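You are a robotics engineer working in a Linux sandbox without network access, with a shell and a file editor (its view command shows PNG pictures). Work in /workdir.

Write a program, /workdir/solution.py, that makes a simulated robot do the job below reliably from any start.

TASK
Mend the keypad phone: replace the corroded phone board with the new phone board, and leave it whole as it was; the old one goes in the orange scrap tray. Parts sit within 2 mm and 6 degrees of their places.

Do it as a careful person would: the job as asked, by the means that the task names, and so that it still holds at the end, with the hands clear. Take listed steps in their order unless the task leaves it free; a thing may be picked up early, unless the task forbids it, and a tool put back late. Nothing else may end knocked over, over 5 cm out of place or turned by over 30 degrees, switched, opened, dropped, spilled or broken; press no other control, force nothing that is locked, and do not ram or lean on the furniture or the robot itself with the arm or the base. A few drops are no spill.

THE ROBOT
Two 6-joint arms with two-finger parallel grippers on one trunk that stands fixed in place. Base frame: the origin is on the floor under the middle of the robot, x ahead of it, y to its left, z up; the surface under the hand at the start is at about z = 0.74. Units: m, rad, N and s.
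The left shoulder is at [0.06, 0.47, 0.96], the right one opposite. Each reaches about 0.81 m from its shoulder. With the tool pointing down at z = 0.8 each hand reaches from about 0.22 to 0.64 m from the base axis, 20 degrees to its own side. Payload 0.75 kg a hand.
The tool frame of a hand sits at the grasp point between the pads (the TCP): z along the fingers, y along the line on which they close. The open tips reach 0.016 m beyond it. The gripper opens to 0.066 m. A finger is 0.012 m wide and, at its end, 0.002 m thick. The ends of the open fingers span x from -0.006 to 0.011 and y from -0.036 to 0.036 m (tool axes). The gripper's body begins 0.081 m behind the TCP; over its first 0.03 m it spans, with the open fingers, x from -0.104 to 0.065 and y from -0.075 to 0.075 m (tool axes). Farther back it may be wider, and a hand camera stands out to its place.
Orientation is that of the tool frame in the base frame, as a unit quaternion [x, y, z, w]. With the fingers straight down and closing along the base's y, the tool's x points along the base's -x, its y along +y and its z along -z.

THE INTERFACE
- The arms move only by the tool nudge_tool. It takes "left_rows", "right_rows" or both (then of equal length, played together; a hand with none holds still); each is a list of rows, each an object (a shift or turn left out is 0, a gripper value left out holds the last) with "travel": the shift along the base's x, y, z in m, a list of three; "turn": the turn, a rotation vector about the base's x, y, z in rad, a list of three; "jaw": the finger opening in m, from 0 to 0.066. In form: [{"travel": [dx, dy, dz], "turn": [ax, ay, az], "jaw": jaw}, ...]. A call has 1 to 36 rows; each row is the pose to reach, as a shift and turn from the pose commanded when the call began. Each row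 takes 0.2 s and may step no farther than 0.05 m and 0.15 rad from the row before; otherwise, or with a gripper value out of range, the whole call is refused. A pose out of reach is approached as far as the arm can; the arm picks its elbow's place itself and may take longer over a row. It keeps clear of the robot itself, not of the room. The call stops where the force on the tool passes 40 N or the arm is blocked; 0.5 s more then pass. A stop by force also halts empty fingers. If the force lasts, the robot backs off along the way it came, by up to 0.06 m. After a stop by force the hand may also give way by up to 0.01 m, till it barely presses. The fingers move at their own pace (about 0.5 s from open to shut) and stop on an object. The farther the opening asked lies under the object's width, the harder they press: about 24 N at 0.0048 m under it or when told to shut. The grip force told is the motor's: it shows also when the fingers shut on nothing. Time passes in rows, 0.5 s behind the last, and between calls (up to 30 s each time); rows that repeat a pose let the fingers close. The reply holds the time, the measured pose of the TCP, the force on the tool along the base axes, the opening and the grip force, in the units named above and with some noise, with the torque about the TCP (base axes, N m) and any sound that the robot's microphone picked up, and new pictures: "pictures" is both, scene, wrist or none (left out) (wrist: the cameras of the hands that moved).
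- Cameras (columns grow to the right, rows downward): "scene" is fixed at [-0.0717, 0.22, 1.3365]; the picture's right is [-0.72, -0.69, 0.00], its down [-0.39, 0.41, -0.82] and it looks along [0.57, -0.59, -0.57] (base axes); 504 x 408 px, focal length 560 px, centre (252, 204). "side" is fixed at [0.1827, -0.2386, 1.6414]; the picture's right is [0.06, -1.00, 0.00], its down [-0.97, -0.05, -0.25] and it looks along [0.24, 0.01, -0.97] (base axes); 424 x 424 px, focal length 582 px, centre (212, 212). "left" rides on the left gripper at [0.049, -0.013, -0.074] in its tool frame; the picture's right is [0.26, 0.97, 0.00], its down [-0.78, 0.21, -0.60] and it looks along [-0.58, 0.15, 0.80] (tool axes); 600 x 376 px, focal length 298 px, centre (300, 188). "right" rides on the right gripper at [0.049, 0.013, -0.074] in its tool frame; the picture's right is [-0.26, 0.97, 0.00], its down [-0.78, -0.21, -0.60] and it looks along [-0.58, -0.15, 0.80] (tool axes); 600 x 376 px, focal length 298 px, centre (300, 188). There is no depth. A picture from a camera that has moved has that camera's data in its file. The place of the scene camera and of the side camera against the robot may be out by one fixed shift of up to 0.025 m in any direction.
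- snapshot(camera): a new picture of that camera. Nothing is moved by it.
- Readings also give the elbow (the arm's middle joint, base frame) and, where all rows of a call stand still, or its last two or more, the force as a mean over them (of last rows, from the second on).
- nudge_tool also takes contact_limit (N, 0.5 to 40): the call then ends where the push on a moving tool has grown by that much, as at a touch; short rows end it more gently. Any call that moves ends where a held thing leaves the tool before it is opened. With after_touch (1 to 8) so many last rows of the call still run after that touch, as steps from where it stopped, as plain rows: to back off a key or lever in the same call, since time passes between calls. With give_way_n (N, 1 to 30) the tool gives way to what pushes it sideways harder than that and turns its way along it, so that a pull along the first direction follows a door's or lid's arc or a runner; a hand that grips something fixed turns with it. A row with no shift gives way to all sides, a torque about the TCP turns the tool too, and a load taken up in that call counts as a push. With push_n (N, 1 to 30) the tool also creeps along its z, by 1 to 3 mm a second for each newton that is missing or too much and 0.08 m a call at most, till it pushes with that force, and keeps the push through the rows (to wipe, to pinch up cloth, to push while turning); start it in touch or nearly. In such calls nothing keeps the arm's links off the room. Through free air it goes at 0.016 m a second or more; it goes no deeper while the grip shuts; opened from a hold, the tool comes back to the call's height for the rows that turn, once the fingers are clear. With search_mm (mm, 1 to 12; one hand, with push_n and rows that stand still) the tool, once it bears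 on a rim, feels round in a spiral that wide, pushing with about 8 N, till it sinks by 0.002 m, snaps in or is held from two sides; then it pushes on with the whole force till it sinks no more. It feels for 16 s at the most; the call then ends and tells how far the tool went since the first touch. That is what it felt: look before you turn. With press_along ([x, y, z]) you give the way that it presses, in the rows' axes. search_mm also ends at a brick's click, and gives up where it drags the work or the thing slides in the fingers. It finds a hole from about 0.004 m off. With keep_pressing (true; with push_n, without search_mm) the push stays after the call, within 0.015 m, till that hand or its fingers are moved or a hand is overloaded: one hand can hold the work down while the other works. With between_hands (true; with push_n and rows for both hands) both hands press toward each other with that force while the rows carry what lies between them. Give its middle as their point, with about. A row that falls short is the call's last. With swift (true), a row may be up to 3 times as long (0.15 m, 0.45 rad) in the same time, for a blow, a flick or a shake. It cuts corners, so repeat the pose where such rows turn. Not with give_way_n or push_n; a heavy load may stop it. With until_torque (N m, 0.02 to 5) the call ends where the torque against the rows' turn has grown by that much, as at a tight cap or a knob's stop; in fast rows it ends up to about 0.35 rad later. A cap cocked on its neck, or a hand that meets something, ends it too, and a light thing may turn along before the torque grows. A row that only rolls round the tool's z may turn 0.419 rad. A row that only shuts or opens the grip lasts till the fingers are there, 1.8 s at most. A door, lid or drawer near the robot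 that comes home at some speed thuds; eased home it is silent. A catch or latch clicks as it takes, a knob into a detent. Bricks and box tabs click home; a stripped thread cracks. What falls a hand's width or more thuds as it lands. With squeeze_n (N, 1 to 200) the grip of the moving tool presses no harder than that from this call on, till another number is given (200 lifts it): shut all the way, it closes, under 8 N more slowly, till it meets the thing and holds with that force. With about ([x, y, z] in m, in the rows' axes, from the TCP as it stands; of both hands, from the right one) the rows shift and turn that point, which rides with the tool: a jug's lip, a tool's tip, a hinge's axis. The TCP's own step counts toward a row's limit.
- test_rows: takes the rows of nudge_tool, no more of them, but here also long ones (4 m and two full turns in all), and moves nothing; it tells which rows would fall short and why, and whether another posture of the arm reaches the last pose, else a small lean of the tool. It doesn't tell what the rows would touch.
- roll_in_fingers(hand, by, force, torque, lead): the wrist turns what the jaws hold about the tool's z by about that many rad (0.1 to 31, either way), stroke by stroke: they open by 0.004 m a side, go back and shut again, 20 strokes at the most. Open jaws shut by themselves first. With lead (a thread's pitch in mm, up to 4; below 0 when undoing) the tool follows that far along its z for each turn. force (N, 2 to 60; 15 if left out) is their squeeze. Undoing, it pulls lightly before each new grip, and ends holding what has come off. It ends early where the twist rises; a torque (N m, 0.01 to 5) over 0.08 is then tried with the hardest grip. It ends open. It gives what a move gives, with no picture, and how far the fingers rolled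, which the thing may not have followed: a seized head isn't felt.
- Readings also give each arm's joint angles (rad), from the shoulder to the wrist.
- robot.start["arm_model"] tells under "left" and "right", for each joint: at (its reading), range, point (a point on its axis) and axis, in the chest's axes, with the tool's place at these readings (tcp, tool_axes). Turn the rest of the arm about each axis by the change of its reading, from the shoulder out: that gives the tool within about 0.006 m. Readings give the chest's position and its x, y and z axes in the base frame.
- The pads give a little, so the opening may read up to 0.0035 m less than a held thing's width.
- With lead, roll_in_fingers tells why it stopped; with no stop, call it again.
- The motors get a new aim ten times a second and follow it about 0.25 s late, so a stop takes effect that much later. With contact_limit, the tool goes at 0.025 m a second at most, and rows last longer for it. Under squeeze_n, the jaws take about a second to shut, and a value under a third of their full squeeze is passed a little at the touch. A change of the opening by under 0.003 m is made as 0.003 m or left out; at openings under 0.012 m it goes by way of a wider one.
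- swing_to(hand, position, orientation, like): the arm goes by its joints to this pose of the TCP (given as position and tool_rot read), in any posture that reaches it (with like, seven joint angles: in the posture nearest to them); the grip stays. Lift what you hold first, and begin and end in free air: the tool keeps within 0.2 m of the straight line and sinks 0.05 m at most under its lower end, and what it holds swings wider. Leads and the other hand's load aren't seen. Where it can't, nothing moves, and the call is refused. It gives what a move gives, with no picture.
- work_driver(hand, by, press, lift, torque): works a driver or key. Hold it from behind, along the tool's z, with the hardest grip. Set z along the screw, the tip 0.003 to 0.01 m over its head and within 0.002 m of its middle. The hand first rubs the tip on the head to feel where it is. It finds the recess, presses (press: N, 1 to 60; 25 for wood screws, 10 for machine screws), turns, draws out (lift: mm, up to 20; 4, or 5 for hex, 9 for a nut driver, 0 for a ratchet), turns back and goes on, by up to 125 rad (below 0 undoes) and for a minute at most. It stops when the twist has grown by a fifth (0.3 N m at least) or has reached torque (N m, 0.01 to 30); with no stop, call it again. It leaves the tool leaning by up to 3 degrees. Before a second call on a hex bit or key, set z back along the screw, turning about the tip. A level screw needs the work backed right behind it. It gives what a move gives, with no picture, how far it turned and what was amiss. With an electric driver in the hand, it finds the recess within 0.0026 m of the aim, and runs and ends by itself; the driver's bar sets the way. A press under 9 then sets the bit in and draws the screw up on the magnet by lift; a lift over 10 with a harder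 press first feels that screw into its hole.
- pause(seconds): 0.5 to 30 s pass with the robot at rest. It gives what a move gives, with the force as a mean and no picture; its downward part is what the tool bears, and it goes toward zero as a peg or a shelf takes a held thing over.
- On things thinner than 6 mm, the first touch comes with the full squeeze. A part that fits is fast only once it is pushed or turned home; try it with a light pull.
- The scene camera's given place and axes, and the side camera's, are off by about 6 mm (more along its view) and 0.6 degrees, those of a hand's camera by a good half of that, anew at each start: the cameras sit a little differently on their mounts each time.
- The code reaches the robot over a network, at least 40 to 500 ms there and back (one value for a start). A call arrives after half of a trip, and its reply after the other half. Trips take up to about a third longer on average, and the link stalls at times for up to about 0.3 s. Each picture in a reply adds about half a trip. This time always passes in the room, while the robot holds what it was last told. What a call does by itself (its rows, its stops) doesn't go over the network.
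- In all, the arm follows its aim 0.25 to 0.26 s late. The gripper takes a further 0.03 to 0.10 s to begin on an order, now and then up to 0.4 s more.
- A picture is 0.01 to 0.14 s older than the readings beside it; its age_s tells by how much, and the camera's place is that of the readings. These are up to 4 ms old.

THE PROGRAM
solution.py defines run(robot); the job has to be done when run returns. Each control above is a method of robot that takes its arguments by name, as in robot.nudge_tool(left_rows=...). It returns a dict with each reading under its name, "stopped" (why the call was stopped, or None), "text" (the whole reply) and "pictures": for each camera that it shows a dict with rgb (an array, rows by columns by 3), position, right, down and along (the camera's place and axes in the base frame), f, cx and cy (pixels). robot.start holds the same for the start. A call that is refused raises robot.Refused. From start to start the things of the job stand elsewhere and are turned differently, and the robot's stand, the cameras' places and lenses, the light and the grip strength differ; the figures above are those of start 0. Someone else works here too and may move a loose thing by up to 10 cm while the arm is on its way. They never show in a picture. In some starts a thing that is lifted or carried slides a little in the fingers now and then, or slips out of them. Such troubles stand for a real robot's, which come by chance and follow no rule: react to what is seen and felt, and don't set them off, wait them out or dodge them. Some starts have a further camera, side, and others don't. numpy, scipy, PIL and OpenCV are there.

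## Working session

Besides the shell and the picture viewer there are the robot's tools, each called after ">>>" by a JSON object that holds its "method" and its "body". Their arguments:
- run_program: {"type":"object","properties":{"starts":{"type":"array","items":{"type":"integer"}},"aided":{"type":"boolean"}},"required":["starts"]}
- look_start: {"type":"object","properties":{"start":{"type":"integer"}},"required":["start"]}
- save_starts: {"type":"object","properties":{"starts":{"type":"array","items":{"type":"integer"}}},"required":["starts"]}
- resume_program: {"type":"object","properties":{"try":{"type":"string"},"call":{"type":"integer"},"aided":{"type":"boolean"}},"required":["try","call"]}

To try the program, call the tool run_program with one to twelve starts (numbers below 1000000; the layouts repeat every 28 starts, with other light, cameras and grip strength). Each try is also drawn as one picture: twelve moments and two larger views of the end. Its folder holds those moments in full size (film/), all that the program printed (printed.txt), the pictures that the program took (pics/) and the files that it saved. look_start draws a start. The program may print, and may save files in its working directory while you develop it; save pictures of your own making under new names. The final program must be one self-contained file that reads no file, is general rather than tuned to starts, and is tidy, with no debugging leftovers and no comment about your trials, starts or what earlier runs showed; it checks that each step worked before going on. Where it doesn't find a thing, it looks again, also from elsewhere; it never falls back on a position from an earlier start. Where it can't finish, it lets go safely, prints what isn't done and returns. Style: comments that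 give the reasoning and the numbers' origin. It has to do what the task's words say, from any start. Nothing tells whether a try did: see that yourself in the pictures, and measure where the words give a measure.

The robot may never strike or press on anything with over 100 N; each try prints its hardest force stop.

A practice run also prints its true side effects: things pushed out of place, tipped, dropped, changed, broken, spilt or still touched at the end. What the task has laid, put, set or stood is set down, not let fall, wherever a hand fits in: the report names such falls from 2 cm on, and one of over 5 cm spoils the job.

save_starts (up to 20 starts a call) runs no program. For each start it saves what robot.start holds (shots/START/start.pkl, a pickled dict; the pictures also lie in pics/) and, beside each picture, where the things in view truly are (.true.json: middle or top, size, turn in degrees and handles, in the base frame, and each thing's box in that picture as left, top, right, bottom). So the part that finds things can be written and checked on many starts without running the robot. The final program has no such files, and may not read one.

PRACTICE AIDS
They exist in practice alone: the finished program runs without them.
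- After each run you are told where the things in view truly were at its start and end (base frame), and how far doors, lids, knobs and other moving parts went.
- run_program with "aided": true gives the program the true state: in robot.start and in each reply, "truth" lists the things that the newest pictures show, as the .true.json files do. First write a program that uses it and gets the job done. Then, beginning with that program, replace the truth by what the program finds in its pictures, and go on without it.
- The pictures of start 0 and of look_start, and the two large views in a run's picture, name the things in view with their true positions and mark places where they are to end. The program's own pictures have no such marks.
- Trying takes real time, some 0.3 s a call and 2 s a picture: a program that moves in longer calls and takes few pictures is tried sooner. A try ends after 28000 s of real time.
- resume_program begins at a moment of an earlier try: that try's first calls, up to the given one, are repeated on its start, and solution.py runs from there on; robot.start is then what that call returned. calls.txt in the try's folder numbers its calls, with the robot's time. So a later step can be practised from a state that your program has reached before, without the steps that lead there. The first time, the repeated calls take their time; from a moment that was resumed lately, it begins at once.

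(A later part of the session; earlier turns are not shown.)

>>> {"method": "run_program", "body": {"starts": [100,101,102,103,104,105,106,107,108,109,110,111], "aided": false}}

```text
start 100: the program ran to its end; ended at 787 s after 673 calls; force stops 0; side effects: none; picture: runs/061_start100/film.png
truly, at the start (base frame, m): new phone board middle [0.429, -0.146, 0.755], turned -90.0 degrees; small phone screen middle [0.517, -0.245, 0.782], turned -90.0 degrees; black keypad middle [0.468, -0.245, 0.783], turned -90.0 degrees; red front cover middle [0.495, -0.245, 0.78], turned -90.0 degrees; scrap top [0.495, -0.05, 0.744], turned -90.0 degrees; woofer middle [0.365, 0.105, 0.756], turned -90.0 degrees; woofer middle [0.455, 0.105, 0.756], turned -90.0 degrees; orange scrap tray middle [0.495, -0.05, 0.751], turned -90.0 degrees; blue board rest middle [0.428, -0.146, 0.746], turned -90.0 degrees; tweeter middle [0.54, 0.105, 0.752], turned -90.0 degrees; grey front panel middle [0.455, 0.197, 0.748], turned -90.0 degrees; phone holder middle [0.495, -0.245, 0.762], turned -90.0 degrees; grey parts rest middle [0.48, -0.35, 0.746], turned -90.0 degrees; green parts rest middle [0.48, -0.425, 0.746], turned -90.0 degrees; brown speaker cabinet middle [0.455, 0.3, 0.771], turned -90.0 degrees; phone leaflet middle [0.673, -0.218, 0.887], turned -88.0 degrees
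truly, at the end (base frame, m): new phone board middle [0.496, -0.245, 0.779], turned -90.0 degrees; small phone screen middle [0.517, -0.245, 0.782], turned -89.0 degrees; black keypad middle [0.467, -0.246, 0.783], turned -90.0 degrees; red front cover middle [0.495, -0.245, 0.78], turned -90.0 degrees; corroded phone board middle [0.496, -0.053, 0.747], turned -90.0 degrees; scrap top [0.495, -0.053, 0.744], turned -89.0 degrees; phone holder middle [0.495, -0.245, 0.762], turned -90.0 degrees; phone leaflet middle [0.673, -0.218, 0.887], turned -88.0 degrees; grey parts rest middle [0.48, -0.35, 0.746], turned -90.0 degrees; blue board rest middle [0.428, -0.146, 0.746], turned -90.0 degrees; green parts rest middle [0.48, -0.425, 0.746], turned -90.0 degrees; orange scrap tray middle [0.495, -0.053, 0.751], turned -89.0 degrees; woofer middle [0.365, 0.105, 0.756], turned -90.0 degrees; brown speaker cabinet middle [0.455, 0.3, 0.771], turned -90.0 degrees; grey front panel middle [0.455, 0.197, 0.748], turned -90.0 degrees; woofer middle [0.455, 0.105, 0.756], turned -90.0 degrees
The phone is mended and the old board is in the tray.
calls 673 pics 104 540s

start 101: the program ran to its end; ended at 698 s after 532 calls; force stops 0; side effects: none; picture: runs/061_start101/film.png
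truly, at the start (base frame, m): new phone board middle [0.41, -0.145, 0.755], turned -90.0 degrees; small phone screen middle [0.467, -0.245, 0.782], turned -90.0 degrees; black keypad middle [0.418, -0.245, 0.783], turned -90.0 degrees; red front cover middle [0.445, -0.245, 0.78], turned -90.0 degrees; scrap top [0.445, -0.05, 0.744], turned -90.0 degrees; woofer middle [0.315, 0.105, 0.756], turned -90.0 degrees; green parts rest middle [0.43, -0.425, 0.746], turned -90.0 degrees; woofer middle [0.405, 0.105, 0.756], turned -90.0 degrees; grey parts rest middle [0.43, -0.35, 0.746], turned -90.0 degrees; orange scrap tray middle [0.445, -0.05, 0.751], turned -90.0 degrees; phone holder middle [0.445, -0.245, 0.762], turned -90.0 degrees; blue board rest middle [0.409, -0.145, 0.746], turned -90.0 degrees; tweeter middle [0.49, 0.105, 0.752], turned -90.0 degrees; grey front panel middle [0.405, 0.197, 0.748], turned -90.0 degrees; phone leaflet middle [0.624, -0.16, 0.887], turned -93.0 degrees; brown speaker cabinet middle [0.405, 0.3, 0.771], turned -90.0 degrees
truly, at the end (base frame, m): new phone board middle [0.446, -0.245, 0.779], turned -90.0 degrees; small phone screen middle [0.466, -0.245, 0.782], turned -90.0 degrees; black keypad middle [0.417, -0.245, 0.783], turned -90.0 degrees; red front cover middle [0.445, -0.245, 0.78], turned -90.0 degrees; corroded phone board middle [0.445, -0.049, 0.747], turned -90.0 degrees; scrap top [0.445, -0.049, 0.744], turned -90.0 degrees; phone holder middle [0.445, -0.245, 0.762], turned -90.0 degrees; grey parts rest middle [0.43, -0.35, 0.746], turned -90.0 degrees; blue board rest middle [0.409, -0.145, 0.746], turned -90.0 degrees; phone leaflet middle [0.624, -0.16, 0.887], turned -93.0 degrees; green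 parts rest middle [0.43, -0.425, 0.746], turned -90.0 degrees; orange scrap tray middle [0.445, -0.049, 0.751], turned -90.0 degrees; woofer middle [0.315, 0.105, 0.756], turned -90.0 degrees; brown speaker cabinet middle [0.405, 0.3, 0.771], turned -90.0 degrees; grey front panel middle [0.405, 0.197, 0.748], turned -90.0 degrees; woofer middle [0.405, 0.105, 0.756], turned -90.0 degrees
The phone is mended and the old board is in the tray.
calls 532 pics 95 519s

start 102: the program ran to its end; ended at 823 s after 605 calls; force stops 0; side effects: none; picture: runs/061_start102/film.png
truly, at the start (base frame, m): new phone board middle [0.456, -0.156, 0.755], turned -88.0 degrees; small phone screen middle [0.467, -0.245, 0.782], turned -90.0 degrees; black keypad middle [0.418, -0.245, 0.783], turned -90.0 degrees; red front cover middle [0.445, -0.245, 0.78], turned -90.0 degrees; scrap top [0.445, -0.05, 0.744], turned -90.0 degrees; orange scrap tray middle [0.445, -0.05, 0.751], turned -90.0 degrees; woofer middle [0.315, 0.105, 0.756], turned -90.0 degrees; woofer middle [0.405, 0.105, 0.756], turned -90.0 degrees; blue board rest middle [0.455, -0.156, 0.746], turned -88.0 degrees; tweeter middle [0.49, 0.105, 0.752], turned -90.0 degrees; green parts rest middle [0.43, -0.425, 0.746], turned -90.0 degrees; grey parts rest middle [0.43, -0.35, 0.746], turned -90.0 degrees; grey front panel middle [0.405, 0.197, 0.748], turned -90.0 degrees; phone holder middle [0.445, -0.245, 0.762], turned -90.0 degrees; phone leaflet middle [0.617, -0.301, 0.887], turned -87.0 degrees; brown speaker cabinet middle [0.405, 0.3, 0.771], turned -90.0 degrees
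truly, at the end (base frame, m): new phone board middle [0.446, -0.245, 0.779], turned -90.0 degrees; small phone screen middle [0.467, -0.245, 0.782], turned -90.0 degrees; black keypad middle [0.417, -0.245, 0.783], turned -90.0 degrees; red front cover middle [0.445, -0.245, 0.78], turned -90.0 degrees; corroded phone board middle [0.446, -0.046, 0.747], turned -89.0 degrees; scrap top [0.445, -0.047, 0.744], turned -90.0 degrees; phone holder middle [0.445, -0.245, 0.762], turned -90.0 degrees; blue board rest middle [0.455, -0.156, 0.746], turned -88.0 degrees; phone leaflet middle [0.617, -0.301, 0.887], turned -87.0 degrees; grey parts rest middle [0.43, -0.35, 0.746], turned -90.0 degrees; green parts rest middle [0.43, -0.425, 0.746], turned -90.0 degrees; orange scrap tray middle [0.445, -0.047, 0.751], turned -90.0 degrees; woofer middle [0.315, 0.105, 0.756], turned -90.0 degrees; brown speaker cabinet middle [0.405, 0.3, 0.771], turned -90.0 degrees; grey front panel middle [0.405, 0.197, 0.748], turned -90.0 degrees; woofer middle [0.405, 0.105, 0.756], turned -90.0 degrees
the earpiece is not seen under the fingers
The phone is mended and the old board is in the tray.
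calls 605 pics 120 579s

start 103: the program ran to its end; ended at 712 s after 515 calls; force stops 0; side effects: none; picture: runs/061_start103/film.png
truly, at the start (base frame, m): new phone board middle [0.464, -0.144, 0.755], turned -81.0 degrees; small phone screen middle [0.467, -0.245, 0.782], turned -90.0 degrees; black keypad middle [0.418, -0.245, 0.783], turned -90.0 degrees; red front cover middle [0.445, -0.245, 0.78], turned -90.0 degrees; scrap top [0.445, -0.05, 0.744], turned -90.0 degrees; orange scrap tray middle [0.445, -0.05, 0.751], turned -90.0 degrees; woofer middle [0.315, 0.105, 0.756], turned -90.0 degrees; woofer middle [0.405, 0.105, 0.756], turned -90.0 degrees; grey parts rest middle [0.43, -0.35, 0.746], turned -90.0 degrees; green parts rest middle [0.43, -0.425, 0.746], turned -90.0 degrees; phone holder middle [0.445, -0.245, 0.762], turned -90.0 degrees; blue board rest middle [0.463, -0.145, 0.746], turned -81.0 degrees; tweeter middle [0.49, 0.105, 0.752], turned -90.0 degrees; grey front panel middle [0.405, 0.197, 0.748], turned -90.0 degrees; phone leaflet middle [0.622, -0.217, 0.887], turned -89.0 degrees; brown speaker cabinet middle [0.405, 0.3, 0.771], turned -90.0 degrees
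truly, at the end (base frame, m): new phone board middle [0.446, -0.245, 0.779], turned -90.0 degrees; small phone screen middle [0.467, -0.245, 0.782], turned -90.0 degrees; black keypad middle [0.418, -0.245, 0.783], turned -90.0 degrees; red front cover middle [0.446, -0.245, 0.78], turned -91.0 degrees; corroded phone board middle [0.447, -0.049, 0.747], turned -90.0 degrees; scrap top [0.445, -0.049, 0.744], turned -90.0 degrees; phone holder middle [0.446, -0.245, 0.762], turned -90.0 degrees; phone leaflet middle [0.622, -0.217, 0.887], turned -89.0 degrees; blue board rest middle [0.463, -0.145, 0.746], turned -81.0 degrees; grey parts rest middle [0.43, -0.35, 0.746], turned -90.0 degrees; green parts rest middle [0.43, -0.425, 0.746], turned -90.0 degrees; orange scrap tray middle [0.445, -0.049, 0.751], turned -90.0 degrees; woofer middle [0.315, 0.105, 0.756], turned -90.0 degrees; brown speaker cabinet middle [0.405, 0.3, 0.771], turned -90.0 degrees; grey front panel middle [0.405, 0.197, 0.748], turned -90.0 degrees; woofer middle [0.405, 0.105, 0.756], turned -90.0 degrees
The phone is mended and the old board is in the tray.
calls 515 pics 98 527s

start 104: the program ran to its end; ended at 759 s after 562 calls; force stops 0; side effects: none; picture: runs/061_start104/film.png
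truly, at the start (base frame, m): new phone board middle [0.378, -0.145, 0.755], turned -77.0 degrees; small phone screen middle [0.467, -0.245, 0.782], turned -90.0 degrees; black keypad middle [0.418, -0.245, 0.783], turned -90.0 degrees; red front cover middle [0.445, -0.245, 0.78], turned -90.0 degrees; scrap top [0.445, -0.05, 0.744], turned -90.0 degrees; orange scrap tray middle [0.445, -0.05, 0.751], turned -90.0 degrees; woofer middle [0.315, 0.105, 0.756], turned -90.0 degrees; woofer middle [0.405, 0.105, 0.756], turned -90.0 degrees; blue board rest middle [0.377, -0.145, 0.746], turned -77.0 degrees; tweeter middle [0.49, 0.105, 0.752], turned -90.0 degrees; grey parts rest middle [0.43, -0.35, 0.746], turned -90.0 degrees; grey front panel middle [0.405, 0.197, 0.748], turned -90.0 degrees; green parts rest middle [0.43, -0.425, 0.746], turned -90.0 degrees; phone holder middle [0.445, -0.245, 0.762], turned -90.0 degrees; phone leaflet middle [0.628, -0.27, 0.887], turned -88.0 degrees; brown speaker cabinet middle [0.405, 0.3, 0.771], turned -90.0 degrees
truly, at the end (base frame, m): new phone board middle [0.446, -0.245, 0.779], turned -90.0 degrees; small phone screen middle [0.467, -0.245, 0.782], turned -90.0 degrees; black keypad middle [0.418, -0.245, 0.783], turned -90.0 degrees; red front cover middle [0.445, -0.245, 0.78], turned -90.0 degrees; corroded phone board middle [0.445, -0.051, 0.747], turned -90.0 degrees; scrap top [0.445, -0.05, 0.744], turned -90.0 degrees; phone holder middle [0.445, -0.245, 0.762], turned -90.0 degrees; phone leaflet middle [0.628, -0.27, 0.887], turned -88.0 degrees; grey parts rest middle [0.43, -0.35, 0.746], turned -90.0 degrees; blue board rest middle [0.377, -0.145, 0.746], turned -77.0 degrees; green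 parts rest middle [0.43, -0.425, 0.746], turned -90.0 degrees; orange scrap tray middle [0.445, -0.05, 0.751], turned -90.0 degrees; woofer middle [0.315, 0.105, 0.756], turned -90.0 degrees; brown speaker cabinet middle [0.405, 0.3, 0.771], turned -90.0 degrees; grey front panel middle [0.405, 0.197, 0.748], turned -90.0 degrees; woofer middle [0.405, 0.105, 0.756], turned -90.0 degrees
The phone is mended and the old board is in the tray.
calls 562 pics 95 511s

start 105: the program ran to its end; ended at 781 s after 636 calls; force stops 0; side effects: none; picture: runs/061_start105/film.png
truly, at the start (base frame, m): new phone board middle [0.471, -0.139, 0.755], turned -94.0 degrees; small phone screen middle [0.467, -0.245, 0.782], turned -90.0 degrees; black keypad middle [0.418, -0.245, 0.783], turned -90.0 degrees; red front cover middle [0.445, -0.245, 0.78], turned -90.0 degrees; scrap top [0.445, -0.05, 0.744], turned -90.0 degrees; woofer middle [0.315, 0.105, 0.756], turned -90.0 degrees; woofer middle [0.405, 0.105, 0.756], turned -90.0 degrees; orange scrap tray middle [0.445, -0.05, 0.751], turned -90.0 degrees; tweeter middle [0.49, 0.105, 0.752], turned -90.0 degrees; blue board rest middle [0.47, -0.139, 0.746], turned -94.0 degrees; grey front panel middle [0.405, 0.197, 0.748], turned -90.0 degrees; grey parts rest middle [0.43, -0.35, 0.746], turned -90.0 degrees; phone holder middle [0.445, -0.245, 0.762], turned -90.0 degrees; green parts rest middle [0.43, -0.425, 0.746], turned -90.0 degrees; phone leaflet middle [0.616, -0.234, 0.887], turned -91.0 degrees; brown speaker cabinet middle [0.405, 0.3, 0.771], turned -90.0 degrees
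truly, at the end (base frame, m): new phone board middle [0.445, -0.245, 0.779], turned -90.0 degrees; small phone screen middle [0.467, -0.246, 0.782], turned -90.0 degrees; black keypad middle [0.417, -0.245, 0.783], turned -90.0 degrees; red front cover middle [0.445, -0.245, 0.78], turned -90.0 degrees; corroded phone board middle [0.449, -0.049, 0.747], turned -90.0 degrees; scrap top [0.446, -0.049, 0.744], turned -90.0 degrees; phone holder middle [0.445, -0.245, 0.762], turned -90.0 degrees; phone leaflet middle [0.616, -0.234, 0.887], turned -91.0 degrees; grey parts rest middle [0.43, -0.35, 0.746], turned -90.0 degrees; blue board rest middle [0.47, -0.139, 0.746], turned -94.0 degrees; green parts rest middle [0.43, -0.425, 0.746], turned -90.0 degrees; orange scrap tray middle [0.446, -0.049, 0.751], turned -90.0 degrees; woofer middle [0.315, 0.105, 0.756], turned -90.0 degrees; brown speaker cabinet middle [0.405, 0.3, 0.771], turned -90.0 degrees; grey front panel middle [0.405, 0.197, 0.748], turned -90.0 degrees; woofer middle [0.405, 0.105, 0.756], turned -90.0 degrees
The phone is mended and the old board is in the tray.
calls 636 pics 102 557s

start 106: the program ran to its end; ended at 728 s after 542 calls; force stops 0; side effects: none; picture: runs/061_start106/film.png
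truly, at the start (base frame, m): new phone board middle [0.466, -0.143, 0.755], turned -91.0 degrees; small phone screen middle [0.517, -0.245, 0.782], turned -90.0 degrees; black keypad middle [0.468, -0.245, 0.783], turned -90.0 degrees; red front cover middle [0.495, -0.245, 0.78], turned -90.0 degrees; scrap top [0.495, -0.05, 0.744], turned -90.0 degrees; woofer middle [0.365, 0.105, 0.756], turned -90.0 degrees; woofer middle [0.455, 0.105, 0.756], turned -90.0 degrees; orange scrap tray middle [0.495, -0.05, 0.751], turned -90.0 degrees; blue board rest middle [0.465, -0.143, 0.746], turned -91.0 degrees; grey parts rest middle [0.48, -0.35, 0.746], turned -90.0 degrees; green parts rest middle [0.48, -0.425, 0.746], turned -90.0 degrees; tweeter middle [0.54, 0.105, 0.752], turned -90.0 degrees; phone holder middle [0.495, -0.245, 0.762], turned -90.0 degrees; grey front panel middle [0.455, 0.197, 0.748], turned -90.0 degrees; phone leaflet middle [0.682, -0.185, 0.887], turned -91.0 degrees; brown speaker cabinet middle [0.455, 0.3, 0.771], turned -90.0 degrees
truly, at the end (base frame, m): new phone board middle [0.496, -0.245, 0.779], turned -90.0 degrees; small phone screen middle [0.517, -0.245, 0.782], turned -90.0 degrees; black keypad middle [0.467, -0.245, 0.783], turned -90.0 degrees; red front cover middle [0.495, -0.245, 0.78], turned -90.0 degrees; corroded phone board middle [0.498, -0.052, 0.747], turned -90.0 degrees; scrap top [0.495, -0.052, 0.744], turned -90.0 degrees; phone holder middle [0.495, -0.245, 0.762], turned -90.0 degrees; blue board rest middle [0.465, -0.143, 0.746], turned -91.0 degrees; grey parts rest middle [0.48, -0.35, 0.746], turned -90.0 degrees; phone leaflet middle [0.682, -0.185, 0.887], turned -91.0 degrees;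 green parts rest middle [0.48, -0.425, 0.746], turned -90.0 degrees; orange scrap tray middle [0.495, -0.052, 0.751], turned -90.0 degrees; woofer middle [0.365, 0.105, 0.756], turned -90.0 degrees; brown speaker cabinet middle [0.455, 0.3, 0.771], turned -90.0 degrees; grey front panel middle [0.455, 0.197, 0.748], turned -90.0 degrees; woofer middle [0.455, 0.105, 0.756], turned -90.0 degrees
The phone is mended and the old board is in the tray.
calls 542 pics 103 509s

start 107: the program ran to its end; ended at 747 s after 659 calls; force stops 0; side effects: none; picture: runs/061_start107/film.png
truly, at the start (base frame, m): new phone board middle [0.419, -0.128, 0.755], turned -94.0 degrees; small phone screen middle [0.467, -0.245, 0.782], turned -90.0 degrees; black keypad middle [0.418, -0.245, 0.783], turned -90.0 degrees; red front cover middle [0.445, -0.245, 0.78], turned -90.0 degrees; scrap top [0.445, -0.05, 0.744], turned -90.0 degrees; orange scrap tray middle [0.445, -0.05, 0.751], turned -90.0 degrees; woofer middle [0.315, 0.105, 0.756], turned -90.0 degrees; woofer middle [0.405, 0.105, 0.756], turned -90.0 degrees; blue board rest middle [0.418, -0.128, 0.746], turned -94.0 degrees; grey parts rest middle [0.43, -0.35, 0.746], turned -90.0 degrees; tweeter middle [0.49, 0.105, 0.752], turned -90.0 degrees; green parts rest middle [0.43, -0.425, 0.746], turned -90.0 degrees; phone holder middle [0.445, -0.245, 0.762], turned -90.0 degrees; grey front panel middle [0.405, 0.197, 0.748], turned -90.0 degrees; phone leaflet middle [0.625, -0.286, 0.887], turned -92.0 degrees; brown speaker cabinet middle [0.405, 0.3, 0.771], turned -90.0 degrees
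truly, at the end (base frame, m): new phone board middle [0.446, -0.245, 0.779], turned -90.0 degrees; small phone screen middle [0.467, -0.245, 0.782], turned -90.0 degrees; black keypad middle [0.417, -0.245, 0.783], turned -90.0 degrees; red front cover middle [0.445, -0.245, 0.78], turned -90.0 degrees; corroded phone board middle [0.445, -0.049, 0.747], turned -90.0 degrees; scrap top [0.445, -0.05, 0.744], turned -90.0 degrees; phone holder middle [0.445, -0.245, 0.762], turned -90.0 degrees; phone leaflet middle [0.625, -0.286, 0.887], turned -92.0 degrees; grey parts rest middle [0.43, -0.35, 0.746], turned -90.0 degrees; blue board rest middle [0.418, -0.128, 0.746], turned -94.0 degrees; green parts rest middle [0.43, -0.425, 0.746], turned -90.0 degrees; orange scrap tray middle [0.445, -0.05, 0.751], turned -90.0 degrees; woofer middle [0.315, 0.105, 0.756], turned -90.0 degrees; brown speaker cabinet middle [0.405, 0.3, 0.771], turned -90.0 degrees; grey front panel middle [0.405, 0.197, 0.748], turned -90.0 degrees; woofer middle [0.405, 0.105, 0.756], turned -90.0 degrees
The phone is mended and the old board is in the tray.
calls 659 pics 117 521s

start 108: the program ran to its end; ended at 660 s after 504 calls; force stops 0; side effects: none; picture: runs/061_start108/film.png
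truly, at the start (base frame, m): new phone board middle [0.468, -0.15, 0.755], turned -89.0 degrees; small phone screen middle [0.467, -0.245, 0.782], turned -90.0 degrees; black keypad middle [0.418, -0.245, 0.783], turned -90.0 degrees; red front cover middle [0.445, -0.245, 0.78], turned -90.0 degrees; scrap top [0.445, -0.05, 0.744], turned -90.0 degrees; woofer middle [0.315, 0.105, 0.756], turned -90.0 degrees; orange scrap tray middle [0.445, -0.05, 0.751], turned -90.0 degrees; woofer middle [0.405, 0.105, 0.756], turned -90.0 degrees; blue board rest middle [0.467, -0.15, 0.746], turned -89.0 degrees; tweeter middle [0.49, 0.105, 0.752], turned -90.0 degrees; grey front panel middle [0.405, 0.197, 0.748], turned -90.0 degrees; grey parts rest middle [0.43, -0.35, 0.746], turned -90.0 degrees; green parts rest middle [0.43, -0.425, 0.746], turned -90.0 degrees; phone holder middle [0.445, -0.245, 0.762], turned -90.0 degrees; phone leaflet middle [0.616, -0.264, 0.887], turned -91.0 degrees; brown speaker cabinet middle [0.405, 0.3, 0.771], turned -90.0 degrees
truly, at the end (base frame, m): new phone board middle [0.445, -0.245, 0.779], turned -90.0 degrees; small phone screen middle [0.466, -0.246, 0.782], turned -90.0 degrees; black keypad middle [0.417, -0.245, 0.783], turned -90.0 degrees; red front cover middle [0.445, -0.245, 0.78], turned -90.0 degrees; corroded phone board middle [0.446, -0.051, 0.747], turned -90.0 degrees; scrap top [0.445, -0.05, 0.744], turned -90.0 degrees; phone holder middle [0.445, -0.245, 0.762], turned -90.0 degrees; phone leaflet middle [0.616, -0.264, 0.887], turned -91.0 degrees; blue board rest middle [0.467, -0.15, 0.746], turned -89.0 degrees; grey parts rest middle [0.43, -0.35, 0.746], turned -90.0 degrees; green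 parts rest middle [0.43, -0.425, 0.746], turned -90.0 degrees; orange scrap tray middle [0.445, -0.05, 0.751], turned -90.0 degrees; woofer middle [0.315, 0.105, 0.756], turned -90.0 degrees; brown speaker cabinet middle [0.405, 0.3, 0.771], turned -90.0 degrees; grey front panel middle [0.405, 0.197, 0.748], turned -90.0 degrees; woofer middle [0.405, 0.105, 0.756], turned -90.0 degrees
The phone is mended and the old board is in the tray.
calls 504 pics 97 486s

start 109: the program ran to its end; ended at 645 s after 518 calls; force stops 0; side effects: none; picture: runs/061_start109/film.png
truly, at the start (base frame, m): new phone board middle [0.429, -0.147, 0.755], turned -93.0 degrees; small phone screen middle [0.467, -0.245, 0.782], turned -90.0 degrees; black keypad middle [0.418, -0.245, 0.783], turned -90.0 degrees; red front cover middle [0.445, -0.245, 0.78], turned -90.0 degrees; scrap top [0.445, -0.05, 0.744], turned -90.0 degrees; woofer middle [0.315, 0.105, 0.756], turned -90.0 degrees; woofer middle [0.405, 0.105, 0.756], turned -90.0 degrees; orange scrap tray middle [0.445, -0.05, 0.751], turned -90.0 degrees; green parts rest middle [0.43, -0.425, 0.746], turned -90.0 degrees; grey parts rest middle [0.43, -0.35, 0.746], turned -90.0 degrees; blue board rest middle [0.428, -0.147, 0.746], turned -93.0 degrees; phone holder middle [0.445, -0.245, 0.762], turned -90.0 degrees; tweeter middle [0.49, 0.105, 0.752], turned -90.0 degrees; grey front panel middle [0.405, 0.197, 0.748], turned -90.0 degrees; phone leaflet middle [0.62, -0.25, 0.887], turned -89.0 degrees; brown speaker cabinet middle [0.405, 0.3, 0.771], turned -90.0 degrees
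truly, at the end (base frame, m): new phone board middle [0.446, -0.245, 0.779], turned -90.0 degrees; small phone screen middle [0.467, -0.245, 0.782], turned -90.0 degrees; black keypad middle [0.418, -0.245, 0.783], turned -90.0 degrees; red front cover middle [0.445, -0.245, 0.78], turned -90.0 degrees; corroded phone board middle [0.447, -0.049, 0.747], turned -90.0 degrees; scrap top [0.445, -0.05, 0.744], turned -90.0 degrees; phone holder middle [0.445, -0.245, 0.762], turned -90.0 degrees; phone leaflet middle [0.62, -0.25, 0.887], turned -89.0 degrees; blue board rest middle [0.428, -0.147, 0.746], turned -93.0 degrees; grey parts rest middle [0.43, -0.35, 0.746], turned -90.0 degrees; green parts rest middle [0.43, -0.425, 0.746], turned -90.0 degrees; orange scrap tray middle [0.445, -0.05, 0.751], turned -90.0 degrees; woofer middle [0.315, 0.105, 0.756], turned -90.0 degrees; brown speaker cabinet middle [0.405, 0.3, 0.771], turned -90.0 degrees; grey front panel middle [0.405, 0.197, 0.748], turned -90.0 degrees; woofer middle [0.405, 0.105, 0.756], turned -90.0 degrees
The phone is mended and the old board is in the tray.
calls 518 pics 95 493s

start 110: the program ran to its end; ended at 712 s after 534 calls; force stops 0; side effects: none; picture: runs/061_start110/film.png
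truly, at the start (base frame, m): new phone board middle [0.471, -0.147, 0.755], turned -102.0 degrees; small phone screen middle [0.467, -0.245, 0.782], turned -90.0 degrees; black keypad middle [0.418, -0.245, 0.783], turned -90.0 degrees; red front cover middle [0.445, -0.245, 0.78], turned -90.0 degrees; scrap top [0.445, -0.05, 0.744], turned -90.0 degrees; woofer middle [0.315, 0.105, 0.756], turned -90.0 degrees; orange scrap tray middle [0.445, -0.05, 0.751], turned -90.0 degrees; woofer middle [0.405, 0.105, 0.756], turned -90.0 degrees; tweeter middle [0.49, 0.105, 0.752], turned -90.0 degrees; blue board rest middle [0.47, -0.147, 0.746], turned -102.0 degrees; grey front panel middle [0.405, 0.197, 0.748], turned -90.0 degrees; phone holder middle [0.445, -0.245, 0.762], turned -90.0 degrees; grey parts rest middle [0.43, -0.35, 0.746], turned -90.0 degrees; green parts rest middle [0.43, -0.425, 0.746], turned -90.0 degrees; phone leaflet middle [0.629, -0.235, 0.887], turned -92.0 degrees; brown speaker cabinet middle [0.405, 0.3, 0.771], turned -90.0 degrees
truly, at the end (base frame, m): new phone board middle [0.446, -0.245, 0.779], turned -89.0 degrees; small phone screen middle [0.467, -0.245, 0.782], turned -89.0 degrees; black keypad middle [0.418, -0.245, 0.783], turned -89.0 degrees; red front cover middle [0.445, -0.245, 0.78], turned -90.0 degrees; corroded phone board middle [0.444, -0.051, 0.747], turned -90.0 degrees; scrap top [0.445, -0.051, 0.744], turned -90.0 degrees; phone holder middle [0.445, -0.245, 0.762], turned -90.0 degrees; blue board rest middle [0.47, -0.147, 0.746], turned -102.0 degrees; phone leaflet middle [0.629, -0.235, 0.887], turned -92.0 degrees; grey parts rest middle [0.43, -0.35, 0.746], turned -90.0 degrees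; green parts rest middle [0.43, -0.425, 0.746], turned -90.0 degrees; orange scrap tray middle [0.445, -0.051, 0.751], turned -90.0 degrees; woofer middle [0.315, 0.105, 0.756], turned -90.0 degrees; brown speaker cabinet middle [0.405, 0.3, 0.771], turned -90.0 degrees; grey front panel middle [0.405, 0.197, 0.748], turned -90.0 degrees; woofer middle [0.405, 0.105, 0.756], turned -90.0 degrees
The phone is mended and the old board is in the tray.
calls 534 pics 99 510s

start 111: the program ran to its end; ended at 961 s after 675 calls; force stops 0; side effects: none; picture: runs/061_start111/film.png
truly, at the start (base frame, m): new phone board middle [0.489, -0.145, 0.755], turned -85.0 degrees; small phone screen middle [0.517, -0.245, 0.782], turned -90.0 degrees; black keypad middle [0.468, -0.245, 0.783], turned -90.0 degrees; red front cover middle [0.495, -0.245, 0.78], turned -90.0 degrees; scrap top [0.487, -0.043, 0.744], turned -95.0 degrees; woofer middle [0.365, 0.105, 0.756], turned -90.0 degrees; woofer middle [0.455, 0.105, 0.756], turned -90.0 degrees; orange scrap tray middle [0.487, -0.043, 0.751], turned -95.0 degrees; grey parts rest middle [0.48, -0.35, 0.746], turned -90.0 degrees; green parts rest middle [0.48, -0.425, 0.746], turned -90.0 degrees; phone holder middle [0.495, -0.245, 0.762], turned -90.0 degrees; grey front panel middle [0.455, 0.197, 0.748], turned -90.0 degrees; tweeter middle [0.54, 0.105, 0.752], turned -90.0 degrees; blue board rest middle [0.488, -0.145, 0.746], turned -85.0 degrees; brown speaker cabinet middle [0.455, 0.3, 0.771], turned -90.0 degrees; phone leaflet middle [0.683, -0.213, 0.887], turned -89.0 degrees
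truly, at the end (base frame, m): new phone board middle [0.496, -0.245, 0.779], turned -90.0 degrees; small phone screen middle [0.517, -0.246, 0.782], turned -91.0 degrees; black keypad middle [0.468, -0.245, 0.783], turned -90.0 degrees; red front cover middle [0.495, -0.245, 0.78], turned -90.0 degrees; corroded phone board middle [0.489, -0.047, 0.747], turned -96.0 degrees; scrap top [0.486, -0.047, 0.744], turned -94.0 degrees; phone holder middle [0.495, -0.245, 0.762], turned -90.0 degrees; blue board rest middle [0.488, -0.145, 0.746], turned -85.0 degrees; grey parts rest middle [0.48, -0.35, 0.746], turned -90.0 degrees; phone leaflet middle [0.683, -0.213, 0.887], turned -89.0 degrees; green parts rest middle [0.48, -0.425, 0.746], turned -90.0 degrees; orange scrap tray middle [0.486, -0.047, 0.751], turned -94.0 degrees; woofer middle [0.365, 0.105, 0.756], turned -90.0 degrees; brown speaker cabinet middle [0.455, 0.3, 0.771], turned -90.0 degrees; grey front panel middle [0.455, 0.197, 0.748], turned -90.0 degrees; woofer middle [0.455, 0.105, 0.756], turned -90.0 degrees
the fingers did not close on the earpiece
not in its seat: earpiece
not in its seat: earpiece
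The phone is mended and the old board is in the tray.
calls 675 pics 135 638s
```

```bash
cd /workdir; grep -n "PRINT\|STEP\|SEATED\|!!" runs/061_start111/out.txt | cut -c1-140; echo; grep -B14 -A3 "PRINT.*not seen under" runs/061_start102/out.txt | cut -c1-170
```

```text
29:STEP 0 front cover
43:   !! 37 pop None
60:STEP 1 keypad
90:STEP 2 earpiece
113:PRINT c110 the fingers did not close on the earpiece
147:STEP 3 screen
179:STEP 4 old board
212:STEP 5 new board
254:  SEATED True held 1.52 new board [-0.6 -0.3 1.4|-0.2 0.0 -0.1]
263:  SEATED True free 0.35 new board [0.1 -0.3 -0.1|0.3 -0.3 -0.6]
265:STEP 6 screen
299:  SEATED True held 0.15 screen [-0.2 -0.0 0.1|-0.1 0.2 -0.0]
308:  SEATED True free -0.11 screen [0.1 -0.2 -0.3|0.2 0.3 -0.5]
310:STEP 7 earpiece
355:  SEATED True held 0.08 earpiece [-0.1 -0.2 0.0|-0.5 0.2 -0.3]
364:  SEATED True free 0.18 screen [0.4 -0.4 0.0|-0.3 0.2 -0.3]
366:  SEATED True free -0.00 earpiece [0.0 -0.4 -0.0|-0.0 -0.0 -0.5]
368:STEP 8 keypad
375:  SEATED True free 0.17 screen [-0.3 -0.0 -0.0|0.4 0.1 -0.6]
377:PRINT c390 not in its seat: earpiece
381:STEP 9 earpiece
388:  SEATED True free 0.01 screen [0.4 -0.3 -0.1|0.1 0.3 -0.5]
435:  SEATED True held 0.63 earpiece [0.3 -0.4 0.6|-0.2 0.0 -0.2]
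444:  SEATED True free -0.04 screen [0.2 -0.3 -0.2|-0.1 0.3 -0.4]
446:  SEATED True free -0.00 earpiece [-0.0 -0.5 -0.0|0.0 -0.0 -0.1]
448:STEP 10 keypad
455:  SEATED True free 0.08 screen [-0.1 -0.0 -0.2|0.6 -0.1 -0.3]
457:  SEATED True free -0.00 earpiece [-0.9 -0.1 -0.0|0.0 0.0 -0.2]
490:  SEATED False held 1.94 keypad [-0.7 -0.0 1.0|0.2 -1.9 -0.1]
496:  SEATED False held 2.06 keypad [-0.4 0.2 0.9|0.2 -2.2 0.1]
501:  SEATED False held 2.19 keypad [-0.3 0.1 0.7|0.8 -2.4 0.1]
506:  SEATED False held 2.24 keypad [-0.3 0.1 0.7|0.9 -2.4 0.1]
523:  SEATED True held 0.12 keypad [-1.1 -0.7 -0.1|0.3 0.2 -0.0]
532:  SEATED True free -0.01 screen [-0.3 -0.3 -0.3|0.6 0.2 -0.6]
535:  SEATED True free 0.26 keypad [-0.7 -0.6 -0.2|1.0 0.2 0.2]
536:PRINT c535 not in its seat: earpiece
540:STEP 11 earpiece
547:  SEATED True free -0.18 screen [0.3 -0.2 -0.3|0.4 0.1 -0.7]
550:  SEATED True free 1.06 keypad [-0.9 -0.6 0.4|-0.0 1.6 0.2]
593:  SEATED True held -0.88 earpiece [-0.3 0.6 -1.0|0.2 0.7 0.1]
602:  SEATED True free -0.01 screen [0.4 -0.1 -0.1|-0.2 0.2 -0.3]
604:  SEATED True free 1.30 keypad [-0.9 -0.6 0.5|-0.4 1.7 0.6]
606:  SEATED True free -0.00 earpiece [0.5 0.0 -0.0|-0.0 -0.0 -0.6]
608:STEP 12 front cover
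615:  SEATED True free 0.39 screen [0.2 -0.1 0.1|0.5 0.3 -0.5]
617:  SEATED True free 0.13 keypad [-0.7 -0.7 -0.3|0.8 0.2 0.1]
619:  SEATED True free 0.00 earpiece [-0.2 0.1 0.0|0.0 0.0 -0.5]
657:  SEATED True held 1.47 front cover [-0.5 0.1 0.6|-0.2 0.8 0.0]
665:  SEATED True free 0.64 front cover [0.9 -0.2 -0.1|0.7 0.4 -0.2]
667:STEP 13 front cover
683:   !! 671 snap None
688:PRINT c675 The phone is mended and the old board is in the tray.
689:PRINT c675 calls 675 pics 135 638s

  #59 c346 measure<inspect<fit phone 247 0.98  d [0.0 -0.0 0.0|0.1 -0.1 0.0] hand [39.4 -1.2 71.0|-0.2 0.0 -0.0] sd [ 0.0s
  #59 c346 inspect<fit new board 253 0.87  d [0.5 -0.1 -0.2|0.1 -0.1 0.1] hand [43.4 -1.2 34.6|-0.2 0.1 -0.1] sd [ 0.1s
  #59 c346 inspect<fit screen 151 0.79  d [0.6 0.3 -0.4|0.2 -0.0 -0.0] hand [16.6 -1.4 30.8|-0.5 0.1 -0.1] sd [ 0.1s
  SEATED True free -0.30 screen [0.6 0.3 -0.4|0.2 -0.0 -0.0]
CHECKPOINT 7 call 347
STEP 7 earpiece
    move c348 travel<overlook<locate [0.0 0.0 119.0|0.0 0.0 0.0] err [1.1 0.8 1.1|-0.1 0.1 -0.0] b -1.2 w 47.2
    move c349 travel<overlook<locate [-0.7 -19.4 -1.1|0.3 -0.2 0.0] err [-0.4 -2.5 0.5|0.1 -0.0 -0.1] b 0.2 w 65.9
    settle 1 calls [0.1 -3.4 1.5|0.2 -0.0 -0.2] -> [-0.5 -1.3 1.0|0.2 -0.1 -0.2] b 0.2
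    move c352 travel<visit<locate [-147.8 22.5 -100.0|-0.1 0.1 0.1] err [-0.6 -1.7 -1.8|0.0 0.5 -0.1] b -0.5 w 65.9
    move c353 travel<visit<locate [0.6 1.7 -18.2|-0.0 -0.5 0.1] err [-1.0 -2.6 -2.0|-0.1 0.2 -0.0] b 0.6 w 65.9
  #61 c354 measure<spot<follow earpiece 48 1.00  d [-0.2 0.6 -0.0|0.0 -0.0 -0.1] hand [-2.0 -4.2 65.8|0.8 -0.9 0.1] sd [ 0.1s
    move c355 grip<pick<fit [1.0 3.3 -57.0|-0.8 0.9 -0.1] err [-0.6 1.2 -0.6|-0.2 0.3 0.2] b 0.1 w 25.0
  #62 c356 measure<spot<follow earpiece 0 0.00 BAD d [0.0 0.0 0.0|0.0 -0.0 0.0] hand [-0.7 1.2 8.2|-0.2 0.3 0.2] sd [ 0.1s
PRINT c356 the earpiece is not seen under the fingers
    jaws c358 [0.1 0.2 0.1|0.0 0.0 0.0] w 25.0 g 0.1 b -0.6
    move c359 travel<recover [0.0 0.0 59.0|0.0 0.0 0.0] err [0.4 1.1 -2.0|-0.1 0.1 0.0] b -1.9 w 25.0
    move c360 travel<recover [-0.4 -1.1 2.0|1.1 -1.3 -0.0] err [0.3 0.7 -0.9|-0.3 0.3 0.1] b -0.2 w 25.0
```

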